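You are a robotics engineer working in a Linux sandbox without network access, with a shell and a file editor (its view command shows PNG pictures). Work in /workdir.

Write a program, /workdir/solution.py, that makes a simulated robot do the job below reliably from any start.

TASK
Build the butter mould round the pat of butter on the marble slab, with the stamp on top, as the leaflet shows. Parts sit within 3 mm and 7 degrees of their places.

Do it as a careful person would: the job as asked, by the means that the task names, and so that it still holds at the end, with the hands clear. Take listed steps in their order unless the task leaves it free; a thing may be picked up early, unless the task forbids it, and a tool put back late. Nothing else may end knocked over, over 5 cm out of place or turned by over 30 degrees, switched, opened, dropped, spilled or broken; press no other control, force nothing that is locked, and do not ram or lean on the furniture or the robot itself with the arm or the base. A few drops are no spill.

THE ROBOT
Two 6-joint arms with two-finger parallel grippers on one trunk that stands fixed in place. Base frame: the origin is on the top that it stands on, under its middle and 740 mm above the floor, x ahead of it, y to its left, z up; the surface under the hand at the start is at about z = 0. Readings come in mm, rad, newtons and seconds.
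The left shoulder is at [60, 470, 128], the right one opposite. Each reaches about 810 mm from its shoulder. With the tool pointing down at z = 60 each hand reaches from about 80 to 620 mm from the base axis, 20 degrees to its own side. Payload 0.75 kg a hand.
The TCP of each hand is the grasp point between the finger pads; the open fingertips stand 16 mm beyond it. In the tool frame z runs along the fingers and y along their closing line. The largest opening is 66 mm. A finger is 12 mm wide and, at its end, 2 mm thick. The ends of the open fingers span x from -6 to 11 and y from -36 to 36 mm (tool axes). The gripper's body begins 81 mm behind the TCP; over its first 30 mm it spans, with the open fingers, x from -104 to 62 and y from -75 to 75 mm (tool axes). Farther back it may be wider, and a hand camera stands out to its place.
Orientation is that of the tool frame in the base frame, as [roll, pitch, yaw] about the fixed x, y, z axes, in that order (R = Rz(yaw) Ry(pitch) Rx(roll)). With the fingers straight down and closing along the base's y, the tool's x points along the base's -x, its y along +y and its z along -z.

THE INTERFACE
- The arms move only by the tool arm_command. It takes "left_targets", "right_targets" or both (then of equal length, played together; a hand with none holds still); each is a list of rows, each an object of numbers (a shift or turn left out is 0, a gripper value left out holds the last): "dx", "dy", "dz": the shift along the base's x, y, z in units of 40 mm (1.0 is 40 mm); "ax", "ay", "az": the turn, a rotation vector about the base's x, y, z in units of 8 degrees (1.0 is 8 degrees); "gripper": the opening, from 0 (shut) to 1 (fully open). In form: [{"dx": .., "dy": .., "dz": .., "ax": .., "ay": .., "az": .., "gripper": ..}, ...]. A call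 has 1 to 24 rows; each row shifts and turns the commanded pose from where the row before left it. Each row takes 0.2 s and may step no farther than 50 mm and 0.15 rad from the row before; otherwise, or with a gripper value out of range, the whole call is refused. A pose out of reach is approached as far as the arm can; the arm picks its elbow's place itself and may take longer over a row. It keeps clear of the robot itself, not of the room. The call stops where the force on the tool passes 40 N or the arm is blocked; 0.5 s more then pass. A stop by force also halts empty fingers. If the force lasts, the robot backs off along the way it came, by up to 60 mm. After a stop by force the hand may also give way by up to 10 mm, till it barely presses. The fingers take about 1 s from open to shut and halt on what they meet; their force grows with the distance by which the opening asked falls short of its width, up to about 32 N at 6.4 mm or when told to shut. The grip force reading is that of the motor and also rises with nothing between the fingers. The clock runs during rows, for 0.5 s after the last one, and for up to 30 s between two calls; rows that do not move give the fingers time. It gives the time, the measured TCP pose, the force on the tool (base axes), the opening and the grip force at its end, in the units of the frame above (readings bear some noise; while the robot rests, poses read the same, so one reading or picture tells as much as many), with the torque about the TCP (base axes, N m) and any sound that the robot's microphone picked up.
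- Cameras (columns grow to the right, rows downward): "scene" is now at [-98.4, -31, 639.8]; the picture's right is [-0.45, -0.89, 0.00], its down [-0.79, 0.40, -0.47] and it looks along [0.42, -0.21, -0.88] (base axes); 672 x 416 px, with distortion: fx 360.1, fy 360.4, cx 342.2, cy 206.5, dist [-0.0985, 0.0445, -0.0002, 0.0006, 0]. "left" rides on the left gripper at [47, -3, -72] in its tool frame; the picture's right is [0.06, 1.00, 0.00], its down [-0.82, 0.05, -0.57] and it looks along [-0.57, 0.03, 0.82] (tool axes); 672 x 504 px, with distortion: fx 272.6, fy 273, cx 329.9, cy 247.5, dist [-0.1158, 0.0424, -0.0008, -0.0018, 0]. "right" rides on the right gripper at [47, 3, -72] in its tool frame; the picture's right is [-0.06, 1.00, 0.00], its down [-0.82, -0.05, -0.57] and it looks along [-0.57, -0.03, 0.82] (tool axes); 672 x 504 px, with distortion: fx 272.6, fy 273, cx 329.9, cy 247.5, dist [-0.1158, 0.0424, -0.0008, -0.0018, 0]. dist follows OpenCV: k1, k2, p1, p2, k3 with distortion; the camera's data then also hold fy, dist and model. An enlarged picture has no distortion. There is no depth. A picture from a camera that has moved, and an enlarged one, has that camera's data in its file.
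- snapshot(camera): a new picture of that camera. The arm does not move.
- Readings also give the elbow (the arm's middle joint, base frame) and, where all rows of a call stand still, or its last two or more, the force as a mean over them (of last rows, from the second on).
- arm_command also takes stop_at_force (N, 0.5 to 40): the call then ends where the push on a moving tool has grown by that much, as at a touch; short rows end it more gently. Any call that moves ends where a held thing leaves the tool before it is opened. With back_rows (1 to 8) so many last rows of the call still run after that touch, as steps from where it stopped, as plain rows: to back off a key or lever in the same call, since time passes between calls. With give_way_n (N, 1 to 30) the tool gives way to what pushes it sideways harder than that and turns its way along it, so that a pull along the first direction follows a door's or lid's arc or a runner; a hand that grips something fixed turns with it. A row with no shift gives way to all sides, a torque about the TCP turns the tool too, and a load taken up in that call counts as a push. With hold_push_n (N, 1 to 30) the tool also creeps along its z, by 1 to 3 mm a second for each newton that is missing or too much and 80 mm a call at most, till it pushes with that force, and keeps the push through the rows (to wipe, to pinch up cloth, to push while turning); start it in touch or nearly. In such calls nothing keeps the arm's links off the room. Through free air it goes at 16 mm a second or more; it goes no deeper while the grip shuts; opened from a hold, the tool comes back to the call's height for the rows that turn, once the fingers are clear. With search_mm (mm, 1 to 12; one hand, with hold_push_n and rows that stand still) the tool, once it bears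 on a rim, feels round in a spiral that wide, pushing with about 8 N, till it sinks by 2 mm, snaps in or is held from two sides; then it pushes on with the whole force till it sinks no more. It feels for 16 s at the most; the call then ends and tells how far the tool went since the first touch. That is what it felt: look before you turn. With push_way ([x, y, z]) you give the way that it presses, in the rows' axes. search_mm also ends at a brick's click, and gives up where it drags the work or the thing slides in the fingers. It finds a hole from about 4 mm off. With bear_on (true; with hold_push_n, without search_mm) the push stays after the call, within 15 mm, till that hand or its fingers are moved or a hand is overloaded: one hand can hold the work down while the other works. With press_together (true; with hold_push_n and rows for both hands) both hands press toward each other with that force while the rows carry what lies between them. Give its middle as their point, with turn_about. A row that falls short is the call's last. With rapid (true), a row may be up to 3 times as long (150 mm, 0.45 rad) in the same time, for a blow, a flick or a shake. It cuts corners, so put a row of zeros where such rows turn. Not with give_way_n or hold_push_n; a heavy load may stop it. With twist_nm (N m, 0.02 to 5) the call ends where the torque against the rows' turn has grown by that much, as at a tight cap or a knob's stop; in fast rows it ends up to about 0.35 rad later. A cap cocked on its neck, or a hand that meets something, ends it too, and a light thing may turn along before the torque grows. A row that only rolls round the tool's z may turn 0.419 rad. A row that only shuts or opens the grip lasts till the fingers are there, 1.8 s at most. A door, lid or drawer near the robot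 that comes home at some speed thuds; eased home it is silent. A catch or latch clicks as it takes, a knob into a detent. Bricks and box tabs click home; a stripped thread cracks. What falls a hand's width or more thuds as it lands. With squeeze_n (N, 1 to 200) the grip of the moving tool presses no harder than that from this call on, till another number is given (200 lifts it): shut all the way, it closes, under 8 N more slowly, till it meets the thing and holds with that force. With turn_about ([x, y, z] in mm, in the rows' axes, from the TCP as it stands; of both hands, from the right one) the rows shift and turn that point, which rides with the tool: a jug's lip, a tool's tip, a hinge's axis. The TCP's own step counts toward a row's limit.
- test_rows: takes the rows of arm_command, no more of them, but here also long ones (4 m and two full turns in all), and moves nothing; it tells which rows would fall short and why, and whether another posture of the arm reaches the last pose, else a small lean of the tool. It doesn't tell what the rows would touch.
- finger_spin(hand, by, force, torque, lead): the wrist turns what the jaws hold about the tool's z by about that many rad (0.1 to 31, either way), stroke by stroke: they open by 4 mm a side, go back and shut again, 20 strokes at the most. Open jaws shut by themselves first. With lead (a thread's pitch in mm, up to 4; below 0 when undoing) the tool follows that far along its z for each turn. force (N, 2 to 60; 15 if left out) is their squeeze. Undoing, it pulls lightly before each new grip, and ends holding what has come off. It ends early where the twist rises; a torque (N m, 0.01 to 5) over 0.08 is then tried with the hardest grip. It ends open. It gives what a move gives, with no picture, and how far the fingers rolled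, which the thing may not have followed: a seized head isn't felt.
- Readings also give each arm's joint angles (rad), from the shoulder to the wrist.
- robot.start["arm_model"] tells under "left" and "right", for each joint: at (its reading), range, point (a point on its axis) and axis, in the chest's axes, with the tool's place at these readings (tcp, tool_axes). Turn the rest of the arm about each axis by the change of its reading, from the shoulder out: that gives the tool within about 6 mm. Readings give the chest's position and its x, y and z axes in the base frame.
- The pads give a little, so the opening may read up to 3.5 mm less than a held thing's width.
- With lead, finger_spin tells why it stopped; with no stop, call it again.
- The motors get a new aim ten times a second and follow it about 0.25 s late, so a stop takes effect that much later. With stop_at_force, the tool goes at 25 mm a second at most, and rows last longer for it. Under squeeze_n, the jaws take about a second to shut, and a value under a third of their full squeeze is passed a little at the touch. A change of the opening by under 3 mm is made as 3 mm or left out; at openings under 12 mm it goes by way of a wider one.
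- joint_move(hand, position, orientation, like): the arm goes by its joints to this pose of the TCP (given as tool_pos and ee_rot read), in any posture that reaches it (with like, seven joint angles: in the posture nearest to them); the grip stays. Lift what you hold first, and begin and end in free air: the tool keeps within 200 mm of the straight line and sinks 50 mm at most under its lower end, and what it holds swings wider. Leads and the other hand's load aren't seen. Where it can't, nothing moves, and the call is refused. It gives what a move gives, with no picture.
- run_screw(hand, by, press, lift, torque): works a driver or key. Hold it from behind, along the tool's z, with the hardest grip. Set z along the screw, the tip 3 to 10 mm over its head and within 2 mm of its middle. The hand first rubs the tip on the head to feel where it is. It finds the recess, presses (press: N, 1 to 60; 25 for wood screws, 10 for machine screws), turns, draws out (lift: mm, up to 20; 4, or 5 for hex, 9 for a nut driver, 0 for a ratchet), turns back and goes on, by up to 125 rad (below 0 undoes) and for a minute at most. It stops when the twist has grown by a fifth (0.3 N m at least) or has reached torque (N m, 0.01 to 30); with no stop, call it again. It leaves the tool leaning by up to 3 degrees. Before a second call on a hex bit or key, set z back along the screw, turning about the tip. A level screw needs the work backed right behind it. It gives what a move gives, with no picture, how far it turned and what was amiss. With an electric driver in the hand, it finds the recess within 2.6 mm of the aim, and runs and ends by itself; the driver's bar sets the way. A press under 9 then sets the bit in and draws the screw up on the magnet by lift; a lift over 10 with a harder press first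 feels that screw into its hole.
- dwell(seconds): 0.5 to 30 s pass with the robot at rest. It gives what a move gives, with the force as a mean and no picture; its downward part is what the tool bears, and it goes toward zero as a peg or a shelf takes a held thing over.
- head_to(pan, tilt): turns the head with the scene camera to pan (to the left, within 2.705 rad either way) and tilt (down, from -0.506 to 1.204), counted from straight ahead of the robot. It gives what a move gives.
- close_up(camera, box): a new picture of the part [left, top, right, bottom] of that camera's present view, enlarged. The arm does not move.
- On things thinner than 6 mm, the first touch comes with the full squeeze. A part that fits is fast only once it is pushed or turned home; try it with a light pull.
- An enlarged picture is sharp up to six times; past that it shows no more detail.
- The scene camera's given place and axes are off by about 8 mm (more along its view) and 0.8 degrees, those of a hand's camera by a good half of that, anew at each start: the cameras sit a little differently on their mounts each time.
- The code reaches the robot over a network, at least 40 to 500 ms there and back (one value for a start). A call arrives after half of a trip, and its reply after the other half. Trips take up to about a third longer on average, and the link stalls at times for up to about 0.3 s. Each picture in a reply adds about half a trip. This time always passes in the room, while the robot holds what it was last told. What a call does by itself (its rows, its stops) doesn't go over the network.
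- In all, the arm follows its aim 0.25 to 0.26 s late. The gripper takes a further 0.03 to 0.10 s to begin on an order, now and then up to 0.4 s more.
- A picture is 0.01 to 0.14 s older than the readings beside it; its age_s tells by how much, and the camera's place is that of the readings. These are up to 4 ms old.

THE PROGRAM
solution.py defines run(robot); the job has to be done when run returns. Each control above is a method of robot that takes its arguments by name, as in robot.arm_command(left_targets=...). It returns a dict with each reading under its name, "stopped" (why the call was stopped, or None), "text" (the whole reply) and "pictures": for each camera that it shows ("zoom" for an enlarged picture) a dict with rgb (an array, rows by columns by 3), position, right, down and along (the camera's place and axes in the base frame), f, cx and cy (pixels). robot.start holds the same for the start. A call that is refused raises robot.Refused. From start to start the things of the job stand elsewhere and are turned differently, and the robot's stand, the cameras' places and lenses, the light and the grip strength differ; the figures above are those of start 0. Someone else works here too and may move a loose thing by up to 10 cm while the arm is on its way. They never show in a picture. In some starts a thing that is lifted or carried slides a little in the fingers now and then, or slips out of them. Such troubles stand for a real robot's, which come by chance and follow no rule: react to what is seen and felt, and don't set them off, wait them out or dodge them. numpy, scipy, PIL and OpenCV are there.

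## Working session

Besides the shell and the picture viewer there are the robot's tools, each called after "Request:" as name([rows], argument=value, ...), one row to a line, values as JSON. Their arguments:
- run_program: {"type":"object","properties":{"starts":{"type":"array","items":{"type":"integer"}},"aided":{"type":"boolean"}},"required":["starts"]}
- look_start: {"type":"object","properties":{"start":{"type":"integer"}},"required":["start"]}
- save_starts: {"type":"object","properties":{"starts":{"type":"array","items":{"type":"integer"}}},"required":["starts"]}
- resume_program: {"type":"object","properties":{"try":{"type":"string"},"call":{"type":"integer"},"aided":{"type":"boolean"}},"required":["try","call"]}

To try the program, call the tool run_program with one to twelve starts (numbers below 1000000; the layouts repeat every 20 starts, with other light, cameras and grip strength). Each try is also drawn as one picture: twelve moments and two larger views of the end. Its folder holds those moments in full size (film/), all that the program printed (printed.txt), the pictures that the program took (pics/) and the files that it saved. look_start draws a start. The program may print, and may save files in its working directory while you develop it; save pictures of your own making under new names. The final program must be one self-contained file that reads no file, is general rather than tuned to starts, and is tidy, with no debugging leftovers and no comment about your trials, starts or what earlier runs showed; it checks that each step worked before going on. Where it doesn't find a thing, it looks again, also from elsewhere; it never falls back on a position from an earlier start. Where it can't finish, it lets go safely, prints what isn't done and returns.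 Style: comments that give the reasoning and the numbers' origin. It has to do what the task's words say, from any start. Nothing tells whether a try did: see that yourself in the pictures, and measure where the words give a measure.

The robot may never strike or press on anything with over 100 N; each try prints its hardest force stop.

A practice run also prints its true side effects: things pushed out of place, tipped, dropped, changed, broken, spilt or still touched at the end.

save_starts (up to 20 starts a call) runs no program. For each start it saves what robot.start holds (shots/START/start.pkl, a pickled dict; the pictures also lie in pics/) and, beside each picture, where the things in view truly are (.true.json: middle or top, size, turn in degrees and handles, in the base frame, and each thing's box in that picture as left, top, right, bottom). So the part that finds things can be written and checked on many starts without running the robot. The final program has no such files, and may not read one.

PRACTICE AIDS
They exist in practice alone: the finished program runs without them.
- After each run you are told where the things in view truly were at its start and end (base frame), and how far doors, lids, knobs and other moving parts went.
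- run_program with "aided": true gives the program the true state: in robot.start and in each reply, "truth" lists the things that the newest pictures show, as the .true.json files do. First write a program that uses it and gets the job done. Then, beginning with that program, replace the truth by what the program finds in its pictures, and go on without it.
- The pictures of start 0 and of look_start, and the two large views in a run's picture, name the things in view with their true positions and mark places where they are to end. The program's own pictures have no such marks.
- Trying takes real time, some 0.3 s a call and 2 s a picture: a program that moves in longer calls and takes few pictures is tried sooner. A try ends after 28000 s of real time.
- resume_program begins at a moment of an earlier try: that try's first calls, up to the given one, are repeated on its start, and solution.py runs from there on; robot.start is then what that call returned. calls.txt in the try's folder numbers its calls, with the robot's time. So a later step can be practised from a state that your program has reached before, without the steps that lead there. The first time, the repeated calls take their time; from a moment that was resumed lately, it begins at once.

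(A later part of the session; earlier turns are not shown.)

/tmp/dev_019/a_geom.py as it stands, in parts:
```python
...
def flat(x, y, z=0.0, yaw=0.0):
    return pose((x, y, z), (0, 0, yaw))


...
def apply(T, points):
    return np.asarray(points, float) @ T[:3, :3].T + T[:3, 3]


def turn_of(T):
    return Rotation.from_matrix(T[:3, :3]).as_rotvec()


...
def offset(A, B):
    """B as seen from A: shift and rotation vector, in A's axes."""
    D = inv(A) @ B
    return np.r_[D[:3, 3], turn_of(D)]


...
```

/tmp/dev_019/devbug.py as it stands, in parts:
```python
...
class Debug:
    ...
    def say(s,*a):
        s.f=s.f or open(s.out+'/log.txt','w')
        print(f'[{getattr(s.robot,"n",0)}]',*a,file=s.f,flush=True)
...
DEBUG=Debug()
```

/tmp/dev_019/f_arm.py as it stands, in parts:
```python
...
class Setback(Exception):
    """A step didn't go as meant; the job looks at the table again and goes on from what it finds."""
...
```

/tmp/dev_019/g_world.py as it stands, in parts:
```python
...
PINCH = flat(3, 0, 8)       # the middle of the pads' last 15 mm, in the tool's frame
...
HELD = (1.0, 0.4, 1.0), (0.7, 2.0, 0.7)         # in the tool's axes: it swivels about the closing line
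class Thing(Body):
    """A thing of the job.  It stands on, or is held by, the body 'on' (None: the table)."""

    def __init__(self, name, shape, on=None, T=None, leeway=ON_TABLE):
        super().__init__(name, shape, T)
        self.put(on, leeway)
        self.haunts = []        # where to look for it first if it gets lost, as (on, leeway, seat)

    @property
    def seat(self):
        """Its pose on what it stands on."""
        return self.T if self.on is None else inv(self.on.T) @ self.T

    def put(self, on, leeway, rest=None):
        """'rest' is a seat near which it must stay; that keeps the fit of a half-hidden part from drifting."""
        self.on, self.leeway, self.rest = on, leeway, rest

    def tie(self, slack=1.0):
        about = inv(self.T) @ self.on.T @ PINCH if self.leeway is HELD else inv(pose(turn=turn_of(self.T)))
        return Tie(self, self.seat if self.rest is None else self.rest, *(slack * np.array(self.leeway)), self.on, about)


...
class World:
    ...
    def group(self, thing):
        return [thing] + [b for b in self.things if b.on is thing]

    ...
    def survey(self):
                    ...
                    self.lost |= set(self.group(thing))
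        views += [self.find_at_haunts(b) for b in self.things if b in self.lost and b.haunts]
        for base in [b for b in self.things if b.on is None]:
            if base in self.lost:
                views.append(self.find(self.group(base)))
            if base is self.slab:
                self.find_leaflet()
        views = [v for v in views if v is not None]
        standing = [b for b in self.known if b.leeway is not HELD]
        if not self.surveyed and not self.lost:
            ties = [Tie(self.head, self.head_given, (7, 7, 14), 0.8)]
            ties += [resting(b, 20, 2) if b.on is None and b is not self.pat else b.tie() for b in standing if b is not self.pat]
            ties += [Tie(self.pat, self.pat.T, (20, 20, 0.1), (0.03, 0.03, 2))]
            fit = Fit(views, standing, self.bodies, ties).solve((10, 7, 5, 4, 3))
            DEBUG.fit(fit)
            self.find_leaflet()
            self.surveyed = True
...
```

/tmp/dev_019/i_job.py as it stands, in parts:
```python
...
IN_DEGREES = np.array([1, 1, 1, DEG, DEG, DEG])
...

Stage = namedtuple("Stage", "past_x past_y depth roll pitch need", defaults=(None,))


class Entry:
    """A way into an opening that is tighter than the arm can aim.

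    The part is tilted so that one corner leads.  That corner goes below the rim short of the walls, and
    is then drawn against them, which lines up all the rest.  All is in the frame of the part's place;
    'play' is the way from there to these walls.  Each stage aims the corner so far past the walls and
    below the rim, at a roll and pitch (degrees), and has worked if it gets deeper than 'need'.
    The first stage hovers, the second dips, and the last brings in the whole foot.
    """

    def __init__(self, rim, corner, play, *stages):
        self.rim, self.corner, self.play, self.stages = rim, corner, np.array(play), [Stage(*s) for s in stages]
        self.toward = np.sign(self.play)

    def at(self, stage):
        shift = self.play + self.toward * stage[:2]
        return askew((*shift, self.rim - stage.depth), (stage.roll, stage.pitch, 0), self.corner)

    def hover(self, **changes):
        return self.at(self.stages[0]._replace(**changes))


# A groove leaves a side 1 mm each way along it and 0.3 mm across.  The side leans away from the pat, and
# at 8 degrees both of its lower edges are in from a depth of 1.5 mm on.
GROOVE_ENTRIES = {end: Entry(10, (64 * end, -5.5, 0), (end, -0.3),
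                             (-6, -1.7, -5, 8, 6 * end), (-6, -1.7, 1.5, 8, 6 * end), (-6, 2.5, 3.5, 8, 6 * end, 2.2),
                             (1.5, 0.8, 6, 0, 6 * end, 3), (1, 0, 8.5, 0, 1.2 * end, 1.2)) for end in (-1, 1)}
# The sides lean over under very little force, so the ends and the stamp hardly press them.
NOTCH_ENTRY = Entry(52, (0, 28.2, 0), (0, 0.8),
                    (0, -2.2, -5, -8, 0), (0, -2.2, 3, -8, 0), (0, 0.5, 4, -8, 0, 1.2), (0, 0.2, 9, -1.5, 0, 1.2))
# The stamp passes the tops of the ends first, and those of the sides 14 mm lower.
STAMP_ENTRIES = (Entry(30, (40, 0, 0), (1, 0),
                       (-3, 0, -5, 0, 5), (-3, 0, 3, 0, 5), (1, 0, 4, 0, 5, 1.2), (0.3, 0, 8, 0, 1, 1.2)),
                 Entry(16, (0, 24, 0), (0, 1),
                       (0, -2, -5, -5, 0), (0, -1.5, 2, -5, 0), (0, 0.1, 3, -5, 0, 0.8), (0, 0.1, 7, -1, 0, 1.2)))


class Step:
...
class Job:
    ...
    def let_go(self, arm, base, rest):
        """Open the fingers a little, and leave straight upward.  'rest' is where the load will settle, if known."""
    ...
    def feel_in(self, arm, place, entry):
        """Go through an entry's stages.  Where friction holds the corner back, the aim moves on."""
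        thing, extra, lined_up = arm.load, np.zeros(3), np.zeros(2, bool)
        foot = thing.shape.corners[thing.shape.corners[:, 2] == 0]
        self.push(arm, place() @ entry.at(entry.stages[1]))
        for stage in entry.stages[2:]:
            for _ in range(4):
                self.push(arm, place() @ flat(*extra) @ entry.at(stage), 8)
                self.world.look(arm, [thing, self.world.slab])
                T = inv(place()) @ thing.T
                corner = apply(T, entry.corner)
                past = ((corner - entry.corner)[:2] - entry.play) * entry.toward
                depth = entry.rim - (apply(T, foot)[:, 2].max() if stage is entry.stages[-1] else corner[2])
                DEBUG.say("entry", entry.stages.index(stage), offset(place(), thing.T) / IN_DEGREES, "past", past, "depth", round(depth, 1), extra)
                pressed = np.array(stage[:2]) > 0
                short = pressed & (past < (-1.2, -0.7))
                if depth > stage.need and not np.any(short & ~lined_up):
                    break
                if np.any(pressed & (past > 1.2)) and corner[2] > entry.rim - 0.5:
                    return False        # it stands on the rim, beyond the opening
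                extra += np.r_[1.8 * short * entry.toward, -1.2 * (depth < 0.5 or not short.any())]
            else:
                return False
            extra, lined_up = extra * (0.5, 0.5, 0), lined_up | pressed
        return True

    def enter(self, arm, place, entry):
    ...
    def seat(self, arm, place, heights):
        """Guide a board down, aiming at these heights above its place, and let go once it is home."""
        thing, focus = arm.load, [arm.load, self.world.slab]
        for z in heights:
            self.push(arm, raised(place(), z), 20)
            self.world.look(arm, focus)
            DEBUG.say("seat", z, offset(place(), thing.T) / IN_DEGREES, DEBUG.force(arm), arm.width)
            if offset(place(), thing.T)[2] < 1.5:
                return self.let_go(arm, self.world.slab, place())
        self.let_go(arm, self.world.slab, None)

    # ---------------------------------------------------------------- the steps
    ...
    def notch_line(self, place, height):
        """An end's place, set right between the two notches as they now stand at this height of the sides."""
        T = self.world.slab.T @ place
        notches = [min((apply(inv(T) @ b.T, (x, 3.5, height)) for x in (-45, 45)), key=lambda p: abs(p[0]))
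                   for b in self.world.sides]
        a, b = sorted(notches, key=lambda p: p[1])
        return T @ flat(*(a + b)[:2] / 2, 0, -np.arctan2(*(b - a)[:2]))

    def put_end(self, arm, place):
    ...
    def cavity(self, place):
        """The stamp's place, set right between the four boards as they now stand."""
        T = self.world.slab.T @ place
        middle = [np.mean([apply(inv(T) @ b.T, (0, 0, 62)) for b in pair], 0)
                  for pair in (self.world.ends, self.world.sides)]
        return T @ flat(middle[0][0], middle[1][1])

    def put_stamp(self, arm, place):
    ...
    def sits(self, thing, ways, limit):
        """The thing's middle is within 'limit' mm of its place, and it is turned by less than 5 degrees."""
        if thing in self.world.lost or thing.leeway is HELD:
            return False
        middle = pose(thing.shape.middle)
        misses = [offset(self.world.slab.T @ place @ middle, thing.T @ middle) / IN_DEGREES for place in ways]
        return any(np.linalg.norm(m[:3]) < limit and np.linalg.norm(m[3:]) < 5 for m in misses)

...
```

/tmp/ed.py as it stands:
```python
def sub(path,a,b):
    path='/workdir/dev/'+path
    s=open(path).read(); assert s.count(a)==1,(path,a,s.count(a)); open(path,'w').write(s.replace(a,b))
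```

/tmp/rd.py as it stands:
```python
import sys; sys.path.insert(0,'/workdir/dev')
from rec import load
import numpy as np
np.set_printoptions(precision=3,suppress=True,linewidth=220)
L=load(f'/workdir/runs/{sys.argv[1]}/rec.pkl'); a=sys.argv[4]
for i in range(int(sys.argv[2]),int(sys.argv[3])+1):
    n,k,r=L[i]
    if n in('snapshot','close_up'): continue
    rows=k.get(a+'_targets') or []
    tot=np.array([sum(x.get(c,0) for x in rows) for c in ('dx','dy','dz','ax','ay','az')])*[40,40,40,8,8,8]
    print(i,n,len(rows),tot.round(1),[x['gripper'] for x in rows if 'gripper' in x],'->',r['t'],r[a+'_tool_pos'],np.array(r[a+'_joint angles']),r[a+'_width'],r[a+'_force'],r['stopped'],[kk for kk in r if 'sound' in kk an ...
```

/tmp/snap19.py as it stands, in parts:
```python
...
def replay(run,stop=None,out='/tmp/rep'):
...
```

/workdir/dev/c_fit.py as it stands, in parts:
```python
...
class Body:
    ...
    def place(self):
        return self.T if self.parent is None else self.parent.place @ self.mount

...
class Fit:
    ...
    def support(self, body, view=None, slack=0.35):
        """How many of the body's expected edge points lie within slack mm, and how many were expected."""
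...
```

```bash
mkdir -p /tmp/inhand; cat > /tmp/inhand.py <<'EOF'
import sys; sys.path.insert(0,'/tmp')
from snap19 import *
def look(w,arm,fit,views,near,absent):
    if arm.load is not None:
        b=arm.load; g=inv(arm.hand.T@PINCH)@b.T
        key=(b,id(b.haunts))
        if st.get('key')!=key: st['key']=key; st['g0']=g; st['g']=g
        D=g@inv(st['g0']); d=g@inv(st['g']); st['g']=g
        DEBUG.say('INHAND',b.name,'tot',np.r_[D[:3,3],turn_of(D)/DEG].round(1),'step',np.r_[d[:3,3],turn_of(d)/DEG].round(1),fit.support(b,views[0],.6),fit.support(b,views[1],.6),arm.width,'ABSENT' if absent else '')
st={}
DEBUG.look=look
for run in sys.argv[1:]:
    try: replay(run,None,'/tmp/inhand/'+run)
    except Exception as e: print(run,'EXC',e)
EOF
cd /tmp; export OMP_NUM_THREADS=1 OPENBLAS_NUM_THREADS=1; (python inhand.py 019_start0 019_start1 019_start2 019_start3 019_start4 019_start5 > /tmp/inhand/a.out 2>&1 &) ; (python inhand.py 019_start6 019_start7 019_start9 019_start11 019_start13 019_start14 > /tmp/inhand/b.out 2>&1 &); sleep 1; grep -h "entry\|AGAIN\|PLAN\|PUT\|seat" /workdir/runs/019_start0/log.txt | cut -c1-150 | head -70
```

```text
[14] PLAN pat of butter left 1.3 True [232.18 -98.65  24.  ]
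[46] PUT pat of butter [ 2.42 -1.82  0.08  0.18  0.02  0.88]
[46] PLAN pat of butter right 0.2 True [232.15 -98.78  24.01]
[78] PUT pat of butter [ 1.05  0.1   0.11 -0.23  1.01  0.68]
[78] PLAN long side right 0.3 True [ 210.42 -120.21   14.05]
[106] entry 2 [ 5.09 -2.02 16.61  8.28 -5.89  0.21] past [-6.49  1.42] depth 0.7 [0. 0. 0.]
[109] entry 2 [ 4.74 -2.06 16.31  8.41 -5.78  0.23] past [-6.13  1.48] depth 0.9 [ 0.   0.  -1.2]
[112] entry 2 [ 4.59 -2.23 15.94  8.53 -5.52  0.31] past [-5.96  1.75] depth 1.0 [ 0.   0.  -2.4]
[115] entry 2 [ 4.34 -1.86 15.97  8.73 -5.58  0.6 ] past [-5.75  1.69] depth 1.1 [ 0.   0.  -3.6]
[115] AGAIN
[127] entry 2 [ 3.39 -1.4  15.83  8.43 -5.55  0.21] past [-4.75  0.83] depth 1.2 [0. 0. 0.]
[130] entry 2 [ 3.58 -0.76 15.18  8.66 -5.58 -0.09] past [-4.91 -0.17] depth 1.8 [ 0.   0.  -1.2]
[133] entry 2 [ 3.63 -0.66 15.2   8.72 -5.68 -0.13] past [-4.98 -0.33] depth 1.9 [ 0.   0.  -2.4]
[136] entry 2 [ 4.36 -0.4  12.44  8.75 -5.42 -0.36] past [-5.65 -0.83] depth 4.4 [ 0.   0.  -3.6]
[136] AGAIN
[146] entry 2 [ 3.04 -1.97 16.08  8.69 -5.88  0.14] past [-4.44  1.27] depth 1.3 [0. 0. 0.]
[149] entry 2 [ 3.2  -2.16 16.41  8.67 -6.    0.13] past [-4.61  1.43] depth 1.1 [ 0.   0.  -1.2]
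[152] entry 2 [ 3.39 -2.51 16.07  8.5  -5.6  -0.26] past [-4.71  1.39] depth 0.9 [ 0.   0.  -2.4]
[155] entry 2 [ 3.43 -2.48 16.    8.47 -5.52 -0.23] past [-4.74  1.41] depth 0.9 [ 0.   0.  -3.6]
[155] AGAIN
[166] entry 2 [ 5.9  -2.08 15.79  8.41 -5.83 -0.38] past [-7.24  0.82] depth 1.5 [0. 0. 0.]
[169] entry 2 [ 5.78 -2.04 15.82  8.54 -5.79 -0.2 ] past [-7.13  0.97] depth 1.4 [ 0.   0.  -1.2]
[172] entry 2 [ 5.79 -2.31 15.5   8.53 -5.55 -0.51] past [-7.09  0.92] depth 1.4 [ 0.   0.  -2.4]
[175] entry 2 [ 5.83 -2.03 14.79  8.63 -5.04 -0.34] past [-7.09  0.87] depth 1.6 [ 0.   0.  -3.6]
[175] AGAIN
[186] entry 2 [ 3.95 -0.7  15.95  8.83 -6.07  0.07] past [-5.36 -0.11] depth 1.6 [0. 0. 0.]
[189] entry 2 [ 3.56 -0.4  14.7   8.75 -5.66 -0.29] past [-4.89 -0.77] depth 2.4 [ 0.   0.  -1.2]
[192] entry 2 [ 3.88 -1.16 15.2   8.59 -5.95 -0.7 ] past [-5.2  -0.48] depth 2.2 [ 0.  -1.8 -1.2]
[195] entry 2 [ 3.92 -0.86 13.74  8.98 -5.33 -0.73] past [-5.18 -0.78] depth 3.0 [ 0.  -1.8 -2.4]
[195] AGAIN
[206] PLAN long side right 0.3 True [ 210.45 -120.1    14.07]
[220] entry 2 [ 4.89 -0.62 16.01  8.64 -6.04  0.06] past [-6.3  -0.18] depth 1.5 [0. 0. 0.]
[223] entry 2 [ 5.04 -1.51 15.61  8.44 -5.73 -0.43] past [-6.36  0.2 ] depth 1.5 [ 0.   0.  -1.2]
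[226] entry 2 [ 4.81 -1.26 15.57  8.51 -5.47 -0.08] past [-6.13  0.35] depth 1.3 [ 0.   0.  -2.4]
[229] entry 2 [ 5.1  -0.87 15.46  8.94 -5.65 -0.27] past [-6.42 -0.28] depth 1.6 [ 0.   0.  -3.6]
[229] AGAIN
[239] entry 2 [ 5.07 -1.18 15.72  8.67 -5.75 -0.12] past [-6.42  0.19] depth 1.5 [0. 0. 0.]
[242] entry 2 [ 4.8  -1.86 15.89  8.63 -5.9  -0.49] past [-6.14  0.46] depth 1.4 [ 0.   0.  -1.2]
[245] entry 2 [ 4.89 -1.91 16.04  8.67 -5.99 -0.53] past [-6.23  0.45] depth 1.4 [ 0.   0.  -2.4]
[248] entry 2 [ 4.29 -1.25 15.03  8.7  -5.55 -0.6 ] past [-5.58 -0.25] depth 1.9 [ 0.   0.  -3.6]
[248] AGAIN
[258] entry 2 [ 3.98 -0.92 15.9   8.48 -5.95  0.13] past [-5.38  0.21] depth 1.5 [0. 0. 0.]
[261] entry 2 [ 3.32 -0.53 15.29  8.53 -5.81 -0.26] past [-4.66 -0.61] depth 2.0 [ 0.   0.  -1.2]
[264] entry 2 [ 3.04 -0.64 13.57  8.35 -5.86 -0.65] past [-4.35 -0.92] depth 3.7 [ 0.   0.  -2.4]
[267] entry 2 [ 2.84 -0.68 12.96  8.36 -5.75 -0.77] past [-4.14 -1.  ] depth 4.2 [ 0.  -1.8 -2.4]
[267] AGAIN
[278] entry 2 [ 4.93 -1.28 15.35  8.63 -5.78 -0.6 ] past [-6.24 -0.23] depth 1.8 [0. 0. 0.]
[281] entry 2 [ 4.78 -1.06 15.16  8.53 -5.8  -0.66] past [-6.09 -0.51] depth 2.0 [ 0.   0.  -1.2]
[284] entry 2 [ 4.39 -0.85 13.35  8.79 -4.57 -0.73] past [-5.56 -0.72] depth 2.5 [ 0.   0.  -2.4]
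[287] entry 2 [ 4.31 -1.43 13.98  8.73 -4.93 -1.15] past [-5.48 -0.63] depth 2.2 [ 0.  -1.8 -2.4]
[290] entry 3 [ 0.48 -0.39 11.08  0.59 -5.89 -0.54] past [-1.77 -0.55] depth 5.5 [ 0.  -0.9 -0. ]
[293] entry 3 [ 0.06 -0.33 10.54  0.46 -6.44 -0.56] past [-1.41 -0.62] depth 6.7 [-1.8 -0.9 -0. ]
[296] entry 3 [ 0.06 -0.28 10.5   0.09 -6.4  -0.61] past [-1.4  -0.71] depth 6.6 [-3.6 -0.9 -0. ]
[299] entry 3 [ 0.13 -0.3  10.57  0.08 -6.32 -0.62] past [-1.47 -0.7 ] depth 6.5 [-5.4 -2.7 -0. ]
[299] AGAIN
[309] entry 2 [ 5.06 -0.42 15.82  8.93 -6.1  -0.16] past [-6.45 -0.65] depth 1.8 [0. 0. 0.]
[312] entry 2 [ 5.07 -0.78 15.37  9.05 -5.48 -0.34] past [-6.37 -0.44] depth 1.6 [ 0.   0.  -1.2]
[315] entry 2 [ 5.16 -1.22 15.41  8.87 -5.56 -0.59] past [-6.45 -0.28] depth 1.6 [ 0.   0.  -2.4]
[318] entry 2 [ 4.98 -0.57 14.94  9.09 -5.23 -0.34] past [-6.25 -0.64] depth 1.7 [ 0.   0.  -3.6]
[318] AGAIN
[329] PLAN long side right 0.5 True [ 210.42 -120.13   14.06]
[343] entry 2 [ 5.25 -0.24 16.13  8.45 -6.28  0.16] past [-6.69 -0.46] depth 1.7 [0. 0. 0.]
[346] entry 2 [ 5.16 -0.59 15.79  8.54 -5.99 -0.12] past [-6.54 -0.4 ] depth 1.7 [ 0.   0.  -1.2]
[349] entry 2 [ 4.87 -0.48 15.66  8.61 -5.96 -0.16] past [-6.24 -0.55] depth 1.8 [ 0.   0.  -2.4]
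[352] entry 2 [ 4.74 -0.34 15.52  8.72 -5.95 -0.17] past [-6.11 -0.71] depth 1.9 [ 0.   0.  -3.6]
[352] AGAIN
[362] entry 2 [ 5.12 -1.64 15.6   8.48 -5.68 -0.48] past [-6.43  0.28] depth 1.5 [0. 0. 0.]
[365] entry 2 [ 4.88 -1.44 15.51  8.9  -5.77 -0.62] past [-6.2  -0.12] depth 1.7 [ 0.   0.  -1.2]
[368] entry 2 [ 4.51 -1.14 14.63  8.81 -5.35 -0.88] past [-5.75 -0.66] depth 2.1 [ 0.   0.  -2.4]
[371] entry 2 [ 4.51 -0.52 12.9   8.99 -4.95 -0.59] past [-5.73 -0.93] depth 3.4 [ 0.   0.  -3.6]
```

```bash
cd /tmp && cat > /tmp/e1.py <<'EOF'
from ed import sub
sub('i_job.py','''Stage = namedtuple("Stage", "past_x past_y depth roll pitch need", defaults=(None,))
''','''Stage = namedtuple("Stage", "past_x past_y depth roll pitch axis need", defaults=(None, None))
''')
sub('i_job.py','''    'play' is the way from there to these walls.  Each stage aims the corner so far past the walls and
    below the rim, at a roll and pitch (degrees), and has worked if it gets deeper than 'need'.
    The first stage hovers, the second dips, and the last brings in the whole foot.
''','''    'play' is the way from there to these walls.  Each stage aims the corner so far past the walls and
    below the rim, at a roll and pitch (degrees).  The first stage hovers and the second dips.  Each later
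    one has worked if it gets to the wall along 'axis' and deeper than 'need'; the last brings in the whole foot.
''')
sub('i_job.py','''        return self.at(self.stages[0]._replace(**changes))
''','''        return self.at(self.stages[0]._replace(**changes))

    def progress(self, T):
        """For a part at T: how far it is past the walls at the level of the rim, and how deep its corner is."""
        corner = apply(T, self.corner)
        depth = self.rim - corner[2]
        return (corner[:2] + max(depth, 0) * T[:2, 2] - self.corner[:2] - self.play) * self.toward, depth
''')
sub('i_job.py','''# A groove leaves a side 1 mm each way along it and 0.3 mm across.  The side leans away from the pat, and
# at 8 degrees both of its lower edges are in from a depth of 1.5 mm on.
GROOVE_ENTRIES = {end: Entry(10, (64 * end, -5.5, 0), (end, -0.3),
                             (-6, -1.7, -5, 8, 6 * end), (-6, -1.7, 1.5, 8, 6 * end), (-6, 2.5, 3.5, 8, 6 * end, 2.2),
                             (1.5, 0.8, 6, 0, 6 * end, 3), (1, 0, 8.5, 0, 1.2 * end, 1.2)) for end in (-1, 1)}
# The sides lean over under very little force, so the ends and the stamp hardly press them.
NOTCH_ENTRY = Entry(52, (0, 28.2, 0), (0, 0.8),
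                    (0, -2.2, -5, -8, 0), (0, -2.2, 3, -8, 0), (0, 0.5, 4, -8, 0, 1.2), (0, 0.2, 9, -1.5, 0, 1.2))
# The stamp passes the tops of the ends first, and those of the sides 14 mm lower.
STAMP_ENTRIES = (Entry(30, (40, 0, 0), (1, 0),
                       (-3, 0, -5, 0, 5), (-3, 0, 3, 0, 5), (1, 0, 4, 0, 5, 1.2), (0.3, 0, 8, 0, 1, 1.2)),
                 Entry(16, (0, 24, 0), (0, 1),
                       (0, -2, -5, -5, 0), (0, -1.5, 2, -5, 0), (0, 0.1, 3, -5, 0, 0.8), (0, 0.1, 7, -1, 0, 1.2)))
''','''# A groove leaves a side 1 mm each way along it and 0.3 mm across.  The side leans away from the pat, and
# at 11 degrees both of its lower edges are in from a depth of 2.1 mm on.  They are rounded, so a hard
# push against the wall would only ride them up the rim.
GROOVE_ENTRIES = {end: Entry(10, (64 * end, -5.5, 0), (end, -0.3),
                             (-6, -1.5, -5, 11, 6 * end), (-6, -1.3, 4, 11, 6 * end), (-6, -0.3, 5, 11, 6 * end, 1, 2.9),
                             (1.5, 0, 6.5, 0, 6 * end, 0, 3), (1, 0, 8.5, 0, 1.2 * end, 0, 1.8)) for end in (-1, 1)}
# The sides lean over under very little force, so the ends and the stamp hardly press them.
NOTCH_ENTRY = Entry(52, (0, 28.2, 0), (0, 0.8),
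                    (0, -2.2, -5, -8, 0), (0, -2.2, 3, -8, 0), (0, -0.6, 4, -8, 0, 1, 1.2), (0, -0.6, 9, -1.5, 0, 1, 1.2))
# The stamp passes the tops of the ends first, and those of the sides 14 mm lower.
STAMP_ENTRIES = (Entry(30, (40, 0, 0), (1, 0),
                       (-3, 0, -5, 0, 5), (-3, 0, 3, 0, 5), (-0.2, 0, 4, 0, 5, 0, 1.2), (-0.5, 0, 8, 0, 1, 0, 1.2)),
                 Entry(16, (0, 24, 0), (0, 1),
                       (0, -2, -5, -5, 0), (0, -1.5, 2, -5, 0), (0, -0.5, 3, -5, 0, 1, 0.8), (0, -0.7, 7, -1, 0, 1, 1.2)))
''')
sub('i_job.py','''        """Go through an entry's stages.  Where friction holds the corner back, the aim moves on."""
        thing, extra, lined_up = arm.load, np.zeros(3), np.zeros(2, bool)
''','''        """Go through an entry's stages.  Where friction holds the corner back, the aim moves on.

        The wall counts as reached from 1.9 mm short of it to 1 mm past it, for the play and the measurement.
        """
        thing, extra = arm.load, np.zeros(3)
''')
sub('i_job.py','''                corner = apply(T, entry.corner)
                past = ((corner - entry.corner)[:2] - entry.play) * entry.toward
                depth = entry.rim - (apply(T, foot)[:, 2].max() if stage is entry.stages[-1] else corner[2])
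                DEBUG.say("entry", entry.stages.index(stage), offset(place(), thing.T) / IN_DEGREES, "past", past, "depth", round(depth, 1), extra)
                pressed = np.array(stage[:2]) > 0
                short = pressed & (past < (-1.2, -0.7))
                if depth > stage.need and not np.any(short & ~lined_up):
                    break
                if np.any(pressed & (past > 1.2)) and corner[2] > entry.rim - 0.5:
                    return False        # it stands on the rim, beyond the opening
                extra += np.r_[1.8 * short * entry.toward, -1.2 * (depth < 0.5 or not short.any())]
            else:
                return False
            extra, lined_up = extra * (0.5, 0.5, 0), lined_up | pressed
        return True
''','''                pasts, depth = entry.progress(T)
                past, last = pasts[stage.axis], stage is entry.stages[-1]
                if past > 1.2 and depth < 0.5:
                    DEBUG.say("entry on rim", pasts, depth)
                    return False        # it stands on the rim, beyond the opening
                depth = entry.rim - apply(T, foot)[:, 2].max() if last else depth
                DEBUG.say("entry", entry.stages.index(stage), offset(place(), thing.T) / IN_DEGREES, "past", pasts, "depth", round(depth, 1), extra)
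                if depth > stage.need and (last or -1.9 < past < 1.0):
                    break
                extra[stage.axis] += np.clip(1.3 * (-0.5 - past), -2.5, 2.5) * entry.toward[stage.axis]
                extra[2] -= 1.0 * (depth <= stage.need)
            else:
                return False
            extra *= (0.5, 0.5, 0)
        return True
''')
sub('i_job.py','''                return self.let_go(arm, self.world.slab, place())
        self.let_go(arm, self.world.slab, None)
''','''                return self.let_go(arm, self.world.slab, place())
        raise Setback(f"the {thing.name} does not go all the way down")
''')
sub('i_job.py','''        """An end's place, set right between the two notches as they now stand at this height of the sides."""
''','''        """An end's place, set in line with the two notches as they now stand at this height of the sides.

        It stays over the slab's middle line: the sides may lean, but right themselves.
        """
''')
sub('i_job.py','''        return T @ flat(*(a + b)[:2] / 2, 0, -np.arctan2(*(b - a)[:2]))
''','''        return T @ flat((a + b)[0] / 2, 0, 0, -np.arctan2(*(b - a)[:2]))
''')
sub('i_job.py','''        """The stamp's place, set right between the four boards as they now stand."""
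        T = self.world.slab.T @ place
        middle = [np.mean([apply(inv(T) @ b.T, (0, 0, 62)) for b in pair], 0)
                  for pair in (self.world.ends, self.world.sides)]
        return T @ flat(middle[0][0], middle[1][1])
''','''        """The stamp's place, set right between the two ends as they now stand."""
        T = self.world.slab.T @ place
        return T @ flat(np.mean([apply(inv(T) @ b.T, (0, 0, 62))[0] for b in self.world.ends]), 0)
''')
sub('g_world.py','''    @property
    def seat(self):''','''    @property
    def held(self):
        return self.leeway is HELD

    @property
    def seat(self):''')
sub('g_world.py',"@ PINCH if self.leeway is HELD else","@ PINCH if self.held else")
sub('g_world.py',"if b.leeway is not HELD]","if not b.held]")
sub('i_job.py',"or thing.leeway is HELD:","or thing.held:")
EOF
python /tmp/e1.py; sleep 420; cat /tmp/inhand/*.out; ls /tmp/inhand
```

```text
Looking again: the right arm stopped: stopped in row 9 (right hand): the held thing left the tool; the commanded pose is now the measured one
Looking again: not seen where expected: long side
Looking again: not seen where expected: long side
Looking again: not seen where expected: long side
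Looking again: not seen where expected: long side
Looking again: not seen where expected: the hand
Looking again: not seen where expected: long side
Looking again: not seen where expected: long side
The mould is built.
019_start9 EXC cannot unpack non-iterable numpy.float64 object
Looking again: not seen where expected: long side
Looking again: the long side does not go in
Looking again: not seen where expected: stamp
The mould is built.
The mould is built.
The mould is built.
019_start0
019_start1
019_start11
019_start13
019_start14
019_start2
019_start3
019_start4
019_start6
019_start7
019_start9
a.out
b.out
```

```bash
sleep 100; cd /tmp/inhand; cat > /tmp/ih2.py <<'EOF'
import re,glob,numpy as np,sys
from collections import defaultdict
S=defaultdict(list)
for f in sorted(glob.glob(sys.argv[1])):
    for l in open(f):
        m=re.match(r'\[(\d+)\] INHAND (.*) tot \[(.*?)\] step \[(.*?)\] \((\d+), (\d+)\) \((\d+), (\d+)\) (\S+)',l)
        if m:
            tot=np.array(m[3].split(),float); st=np.array(m[4].split(),float); g0,t0,g1,t1=map(int,m.group(5,6,7,8))
            S[m[2]].append((g0/max(t0,1),t0,g1/max(t1,1),t1))
            if np.abs(st[:3]).max()>1.5 or np.abs(st[3:]).max()>2.5: print(f.split('/')[-2],l.strip())
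for k,v in S.items():
    v=np.array(v); print(k,len(v)); print(np.percentile(v,[1,5,25,50],axis=0).round(2))
EOF
python /tmp/ih2.py '/tmp/inhand/*/log.txt'; pgrep -f inhand.py
```

```text
019_start1 [75] INHAND long side tot [-0.1  0.   0.   1.3 -4.3 -0.2] step [-0.1  0.   0.   1.3 -4.3 -0.2] (74, 75) (47, 48) 10.2
019_start11 [62] INHAND long side tot [-0.6  5.5  0.8 -0.7  0.7 -0.8] step [-0.6  5.5  0.8 -0.7  0.7 -0.8] (69, 73) (57, 57) 10.0
019_start11 [115] INHAND long side tot [-1.3 -0.7  0.5  2.1 -3.3 -0.9] step [-1.4 -0.7  1.1  2.3 -3.  -1.2] (32, 69) (13, 38) 10.0 ABSENT
019_start11 [115] INHAND long side tot [-8.2 -0.5 12.7  0.8 -0.1  0.3] step [-6.9  0.2 12.2 -1.4  3.2  1.2] (74, 77) (34, 39) 10.0
019_start11 [153] INHAND long side tot [-8.5 -0.4 13.   1.8  6.1 -1.1] step [-1.7  0.  -0.6  0.2  5.9 -0.8] (74, 76) (24, 24) 10.1
019_start11 [207] INHAND long side tot [-9.1 -0.3 14.1  1.3 18.5 -1.3] step [-1.3 -0.  -0.3 -0.1  4.2 -0.1] (65, 71) (17, 20) 10.1
019_start11 [373] INHAND stamp tot [ 0.1 -0.  -0.2  0.5 -0.4 -0.8] step [-0.3 -0.   0.4  0.5 -2.6 -0.2] (26, 26) (10, 10) 24.8
019_start13 [51] INHAND pat of butter tot [ 0.4  0.3  1.1  1.2 -7.1  1.6] step [ 0.5 -0.1 -0.2  0.3 -3.3  0.2] (47, 61) (9, 13) 43.2
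019_start14 [168] INHAND short end tot [-1.3 -0.   2.  -1.4  3.6  0.1] step [-1.3 -0.   2.  -1.4  3.6  0.1] (19, 25) (25, 25) 7.1
019_start14 [224] INHAND short end tot [ 1.9 -0.3  2.9  0.1 -2.2  0.6] step [ 1.3 -0.   1.6 -0.2 -3.7  0.3] (32, 35) (13, 13) 7.1
019_start14 [274] INHAND stamp tot [-0.  -0.  -0.   0.  -0.  -0.1] step [ 0.8  0.1  0.6 -0.8  3.2  0. ] (4, 6) (0, 0) 26.4
019_start2 [132] INHAND long side tot [-0.3 -0.   0.3 -0.4  4.  -1.5] step [-0.2 -0.   0.1  0.2  3.2 -0.6] (73, 73) (25, 25) 10.2
019_start2 [151] INHAND long side tot [-0.7 -0.   0.4 -1.3  8.5 -0.5] step [-0.2 -0.  -0.1 -0.2  4.   0. ] (69, 69) (24, 24) 10.0
019_start2 [215] INHAND long side tot [-1.1 -0.1  0.5 -1.5 15.1 -0.2] step [-0.4 -0.   0.  -0.1  3.8  0.1] (68, 69) (24, 24) 10.0
019_start2 [218] INHAND long side tot [-1.4 -0.1  0.6 -1.5 19.4  0.1] step [-0.4 -0.  -0.1  0.   4.3  0.2] (66, 67) (23, 23) 10.0
019_start2 [269] INHAND long side tot [-1.8  0.   0.1 -1.1 25.3 -0.8] step [-0.4  0.  -0.1 -0.   3.1 -0. ] (62, 63) (12, 14) 10.0
019_start2 [272] INHAND long side tot [-1.8  0.   0.2 -0.8 28.6 -0.9] step [-0.1 -0.   0.   0.3  3.3 -0.1] (59, 62) (9, 11) 10.0
019_start2 [457] INHAND long side tot [-2.8  0.   0.4 -1.  41.4 -1.1] step [-0.3  0.1 -0.2 -0.2  2.8 -0.3] (50, 56) (8, 8) 10.0
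019_start2 [471] INHAND long side tot [-2.9  0.1  0.6 -1.1 44.4 -1.3] step [-0.3 -0.1 -0.2 -0.2  2.6 -0.5] (53, 55) (16, 17) 10.2
019_start3 [76] INHAND long side tot [-0.1  0.1 -0.4  1.1 -5.3  0.6] step [ 0.1  0.   0.1  0.8 -5.3  0.4] (67, 70) (29, 33) 9.9
019_start4 [161] INHAND long side tot [-0.5 -0.   0.   0.3  4.6 -2.4] step [-0.1  0.  -0.3  0.2  2.9 -0.7] (71, 72) (21, 23) 10.4
019_start4 [243] INHAND long side tot [-1.3 -0.1  0.3 -0.7 19.7 -1.5] step [-0.3 -0.  -0.  -0.   3.1 -0.7] (55, 63) (20, 20) 10.4
019_start4 [257] INHAND long side tot [-0.8 -0.   2.5 -0.4 21.1 -0.2] step [ 0.5 -0.1  2.3  0.6  1.1  0.4] (54, 63) (17, 18) 10.1
019_start4 [316] INHAND long side tot [-0.5 -0.1  3.1 -0.7 32.6 -1. ] step [-0.2 -0.  -0.2 -0.2  3.  -0.6] (47, 59) (7, 7) 10.1
019_start4 [357] INHAND long side tot [-0.7 -0.1  3.1 -0.6 43.4 -0.7] step [-0.1 -0.   0.1  0.   3.1  0. ] (53, 55) (7, 7) 10.1
019_start4 [371] INHAND long side tot [-0.4 -0.3  4.8 -1.6 44.5  0.4] step [ 0.3 -0.3  1.7 -0.4  1.   1.3] (32, 55) (5, 5) 9.9
019_start4 [374] INHAND long side tot [ 0.4 -0.3  7.5 -1.3 42.3  0.5] step [ 1.   0.   2.7  0.3 -2.3  0. ] (38, 54) (16, 16) 9.9
019_start4 [439] INHAND short end tot [ 0.1 -0.8  4.   0.2  0.8  1.3] step [ 0.1 -0.8  4.   0.2  0.8  1.3] (19, 24) (10, 16) 7.0
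019_start4 [581] INHAND stamp tot [-0.3 -0.1  0.2 -0.1 -2.6  0.4] step [-0.3 -0.1  0.2 -0.1 -2.6  0.4] (35, 36) (11, 12) 26.5
019_start9 [153] INHAND long side tot [ 0.4  0.1 -0.5 -0.  -4.8 -1. ] step [ 0.2 -0.  -0.4 -0.6 -3.7 -0.4] (71, 71) (22, 25) 10.1
019_start9 [172] INHAND long side tot [  0.9   0.1  -0.6   0.6 -12.9  -1.4] step [ 0.5 -0.  -0.1  0.1 -3.6  0.2] (81, 83) (15, 15) 10.1
pat of butter 73
[[ 0.66 59.72  0.    0.  ]
 [ 0.7  60.    0.49  6.  ]
 [ 0.79 67.    0.56 14.  ]
 [ 0.85 70.    0.83 17.  ]]
long side 551
[[ 0.66 53.    0.    0.  ]
 [ 0.8  55.    0.    0.  ]
 [ 0.92 66.    0.75  2.  ]
 [ 0.96 71.    0.96 19.  ]]
short end 167
[[ 0.47 12.    0.    0.  ]
 [ 0.79 15.3   0.    0.  ]
 [ 0.92 21.5   0.91  5.  ]
 [ 0.98 26.    1.   14.  ]]
stamp 112
[[ 0.    6.    0.    0.  ]
 [ 0.37  8.    0.    0.  ]
 [ 0.84 10.    0.    0.  ]
 [ 1.   11.    0.    0.  ]]
4882
```

```bash
cd /tmp/inhand; grep -v TRUTH 019_start11/log.txt | sed -n 1,400p | awk -F'[][]' '$2>=45 && $2<=135' | cut -c1-170; python /tmp/rd.py 019_start11 105 118 left | cut -c1-220;  python /tmp/rd.py 019_start11 105 118 right | cut -c1-220
```

```text
[47] PUT pat of butter [ 0.55 -0.33  0.17  0.22  0.2   1.74]
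[47] PLAN long side right 0.3 True [222.86 -37.43  14.03]
[47] route 0 0 0.12 5.8 [17, 40]
[48] route 0 0 0.12 12.0 [40, 40]
[53]     move [-1.   -2.25 -2.97  0.22 -0.21 -0.36]
[55] steer [-0.39 -2.49 -3.22  0.38 -0.3  -0.34]
[56]     move [ 0.4   0.87  0.58 -0.18 -0.02 -0.25]
[58] steer [ 0.43  1.02  0.62 -0.16  0.01 -0.42]
[59] gripped 10.0 32.6
[62] INHAND long side tot [ 0.  0. -0.  0.  0.  0.] step [ 0.  0. -0.  0.  0.  0.] (4, 75) (1, 52) 10.0 ABSENT
[62] INHAND long side tot [-0.6  5.5  0.8 -0.7  0.7 -0.8] step [-0.6  5.5  0.8 -0.7  0.7 -0.8] (69, 73) (57, 57) 10.0 
[62] in hand [ 0.88 -5.27  0.93  0.28 -0.45  0.06]
[62] route 0 40 0.12 0.5 [27, 23]
[65] INHAND long side tot [-0.9  5.5  1.3 -0.9  0.3 -0.8] step [-0.2  0.   0.6 -0.3 -0.3  0. ] (66, 71) (26, 28) 10.0 
[66]     move [-1.62  1.38  2.46  0.11  0.34  0.22]
[68] INHAND long side tot [-0.9  5.6  1.  -1.   0.6 -0.8] step [-0.   0.1 -0.3  0.   0.3  0. ] (56, 73) (0, 0) 10.0 
[68] steer [-2.01  1.12  3.2   0.31  0.06  0.56]
[69]     move [-1.08 -2.    0.14  0.4   0.06  0.13]
[70]     move [ 0.22 -0.88 -0.13 -0.04 -0.19 -0.12]
[72] INHAND long side tot [-0.9  5.5  0.8 -1.   0.9 -0.8] step [-0.1 -0.  -0.2 -0.   0.3 -0. ] (52, 73) (0, 0) 10.0 
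[72] steer [ 0.3  -0.65  0.37 -0.12 -0.44 -0.12]
[76] INHAND long side tot [-0.9  5.5  0.7 -1.   0.9 -0.7] step [ 0.   0.  -0.1 -0.   0.1  0. ] (59, 73) (0, 0) 9.9 
[76] entry 2 [ 4.12 -1.61 14.43  8.42 -5.61 -0.29] past [-5.44  0.46] depth 2.6 [0. 0. 0.]
[79] INHAND long side tot [-0.9  5.6  0.6 -0.7  0.4 -0.6] step [ 0.1  0.  -0.2  0.3 -0.5  0.1] (49, 73) (17, 18) 10.0 
[79] entry 3 [-0.28 -0.27  9.67  0.02 -5.61  0.05] past [-1.03  0.03] depth 6.6 [0. 0. 0.]
[82] INHAND long side tot [-0.9  5.5  0.9 -0.4  0.2 -0.6] step [-0.1 -0.1  0.3  0.3 -0.2  0. ] (50, 73) (2, 2) 10.0 
[82] entry 4 [-0.62  0.32  2.31 -0.03 -1.39  0.03] past [-0.4  -0.59] depth 6.1 [0. 0. 0.]
[85] INHAND long side tot [-0.7  5.5  1.1 -0.2 -0.6 -0.7] step [ 0.2 -0.   0.2  0.2 -0.8 -0.1] (48, 73) (3, 3) 10.0 
[85] seat -1.5 [ 0.9   0.54 -0.14  0.05  0.44  0.06] [-1.9 -0.6  9.8] 10.0
[89] PUT long side [ 0.3  -0.1  -0.13  0.28  0.61  0.16]
[89] PLAN long side right 0.5 True [246.02  19.05  14.17]
[89] route 0 0 0.12 6.8 [33, 40]
[94]     move [ 1.42  2.74  1.15 -0.13  0.13  0.02]
[96] steer [ 0.92  2.44  1.06 -0.17  0.22 -0.14]
[97]     move [ 0.62  0.53 -0.53 -0.2  -0.06  0.12]
[99] steer [ 0.65  0.25 -0.7  -0.12 -0.05  0.18]
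[100] gripped 10.0 32.8
[103] INHAND long side tot [0. 0. 0. 0. 0. 0.] step [0. 0. 0. 0. 0. 0.] (0, 73) (77, 77) 10.0 ABSENT
[103] INHAND long side tot [ 0.  -0.  -0.6 -0.1 -0.3  0.3] step [ 0.  -0.  -0.6 -0.1 -0.3  0.3] (1, 74) (77, 77) 10.0 ABSENT
[103] SETBACK not seen where expected: long side
[105] route 0 0 0.12 12.0 [40, 40]
[109] fit slab(77, 77) long side(39, 41) pat of butter(32, 32)
[110] fit long block(110, 117)
[111] fit small block(79, 88) short end(44, 44) short end(47, 47)
[112] fit stamp(95, 96)
[112] PLAN long side right 0.4 True [246.13  19.01  14.17]
[112] route 0 0 0.12 4.7 [40, 24]
[115] INHAND long side tot [-1.3 -0.7  0.5  2.1 -3.3 -0.9] step [-1.4 -0.7  1.1  2.3 -3.  -1.2] (32, 69) (13, 38) 10.0 ABSENT
[115] INHAND long side tot [-8.2 -0.5 12.7  0.8 -0.1  0.3] step [-6.9  0.2 12.2 -1.4  3.2  1.2] (74, 77) (34, 39) 10.0 
[116]     move [-0.51 -2.45  0.67 -0.27  0.28 -0.1 ]
[118] INHAND long side tot [-8.3 -0.5 13.2  0.7 -0.1  0.4] step [-0.1 -0.   0.4 -0.1  0.   0. ] (76, 76) (32, 37) 10.0 
[118] steer [-0.05 -3.63 -1.07 -0.21  0.19 -0.02]
[119]     move [ 0.12  0.69 -1.96  0.36  0.16  0.01]
[121] INHAND long side tot [-8.3 -0.5 13.   0.6 -0.2  0.3] step [ 0.  -0.1 -0.1 -0.  -0.1 -0.1] (75, 76) (23, 23) 10.0 
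[121] steer [ 0.33  0.71 -2.22  0.29  0.25  0.11]
[122]     move [-0.23  0.49 -0.26  0.07  0.23 -0.17]
[124] INHAND long side tot [-8.3 -0.5 12.7  0.7 -0.1  0.3] step [ 0.   0.  -0.3  0.1  0.1  0. ] (77, 77) (17, 22) 10.0 
[124] steer [-0.3   0.48  0.31  0.16  0.15 -0.17]
[128] INHAND long side tot [-8.2 -0.5 12.8  0.9 -0.1  0.1] step [ 0.1  0.   0.1  0.2 -0.  -0.2] (75, 77) (22, 23) 9.9 
[128] entry 2 [-3.37 -2.66 16.4   7.98  5.73  0.67] past [-4.66  1.11] depth 0.7 [0. 0. 0.]
[131] INHAND long side tot [-8.2 -0.5 12.8  1.2 -0.  -0.1] step [ 0.   0.1 -0.   0.3  0.1 -0.2] (75, 77) (22, 23) 10.0 
[131] entry 2 [-3.35 -2.83 16.27  7.88  5.55  0.83] past [-4.61  1.14] depth 0.6 [ 0.   0.  -1.2]
[134] INHAND long side tot [-8.2 -0.4 12.9  1.5  0.2 -0.4] step [-0.1  0.   0.   0.3  0.2 -0.3] (76, 77) (22, 23) 10.0 
[134] entry 2 [-3.43 -3.16 15.96  7.88  5.33  1.08] past [-4.65  1.2 ] depth 0.6 [ 0.   0.  -2.4]
105 arm_command 0 [0 0 0 0 0 0] [] -> 145.4 [294.2, 395.5, 246.3] [ 0.281 -0.356  0.     1.874  0.033  1.649 -0.028] 57.5 [-0.5, 0.7, 0.3] None []
106 arm_command 0 [0 0 0 0 0 0] [] -> 149.7 [294.2, 395.5, 246.3] [ 0.281 -0.356  0.     1.874  0.033  1.649 -0.028] 57.5 [0.0, -0.2, -0.7] None []
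113 arm_command 0 [0 0 0 0 0 0] [] -> 157.9 [294.1, 395.6, 246.4] [ 0.281 -0.356  0.     1.874  0.033  1.649 -0.028] 57.5 [0.1, 0.3, 0.5] None []
116 arm_command 0 [0 0 0 0 0 0] [] -> 162.8 [294.1, 395.6, 246.4] [ 0.281 -0.356  0.     1.874  0.033  1.649 -0.03 ] 57.5 [0.4, 0.1, -0.1] None []
105 arm_command 12 [-0.9  0.7 63.5  0.1 -0.2  0.4] [] -> 145.4 [340.3, -213.1, 181.0] [ 0.717  0.066  0.     1.649  0.049  1.407 -1.052] 10.0 [1.1, 0.4, -3.8] None []
106 arm_command 18 [ -61.7 -200.    39.7    2.1    4.   -90.3] [] -> 149.7 [282.6, -410.2, 231.7] [ 0.22  -0.464  0.     2.009  0.051  1.541  0.03 ] 10.0 [3.5, 0.6, 1.5] None []
113 arm_command 17 [-40.8 426.6 -84.2  -1.3   6.1 -39.1] [] -> 157.9 [239.9, 10.5, 141.5] [1.204 0.572 0.    1.019 0.024 1.548 1.703] 10.0 [-2.1, -6.9, -2.1] None []
116 arm_command 9 [  6.6  14.1 -37.7  -8.8  -1.    0.8] [] -> 162.8 [246.9, 27.6, 105.2] [ 1.229  0.808  0.     0.726 -0.045  1.74   1.712] 10.0 [-3.6, -10.4, -2.6] None []
```

```bash
cd /workdir/runs/019_start11; ls dbg_* | sed -n 1,60p | tr '\n' ' '; python - <<'EOF'
import cv2,glob,numpy as np
fs=[glob.glob(f'dbg_{n}_*look.jpg')[0] for n in ('099','103','118')]
ims=[cv2.imread(f) for f in fs]; print([i.shape for i in ims])
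cv2.imwrite('/tmp/v.jpg',np.vstack(ims))
EOF
```

```text
dbg_010_001_fit.jpg dbg_011_002_fit.jpg dbg_012_003_fit.jpg dbg_013_004_fit.jpg dbg_014_005_fit.jpg dbg_014_006_fit.jpg dbg_018_007_look.jpg dbg_021_008_look.jpg dbg_024_009_look.jpg dbg_027_010_look.jpg dbg_031_011_look.jpg dbg_034_012_look.jpg dbg_037_013_look.jpg dbg_040_014_look.jpg dbg_043_015_look.jpg dbg_047_016_look.jpg dbg_052_017_look.jpg dbg_055_018_look.jpg dbg_058_019_look.jpg dbg_062_020_look.jpg dbg_062_021_look.jpg dbg_065_022_look.jpg dbg_068_023_look.jpg dbg_072_024_look.jpg dbg_076_025_look.jpg dbg_079_026_look.jpg dbg_082_027_look.jpg dbg_085_028_look.jpg dbg_089_029_look.jpg dbg_093_030_look.jpg dbg_096_031_look.jpg dbg_099_032_look.jpg dbg_103_033_look.jpg dbg_103_034_look.jpg dbg_109_035_fit.jpg dbg_110_036_fit.jpg dbg_111_037_fit.jpg dbg_112_038_fit.jpg dbg_115_039_look.jpg dbg_115_040_look.jpg dbg_118_041_look.jpg dbg_121_042_look.jpg dbg_124_043_look.jpg dbg_128_044_look.jpg dbg_131_045_look.jpg dbg_134_046_look.jpg dbg_137_047_look.jpg dbg_140_048_look.jpg dbg_143_049_look.jpg dbg_147_050_look.jpg dbg_150_051_look.jpg dbg_153_052_look.jpg dbg_156_053_look.jpg dbg_159_054_look.jpg dbg_163_055_look.jpg dbg_166_056_look.jpg dbg_169_057_look.jpg dbg_172_058_look.jpg dbg_175_059_look.jpg dbg_178_060_look.jpg [(504, 1344, 3), (504, 1344, 3), (504, 1344, 3)]
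```

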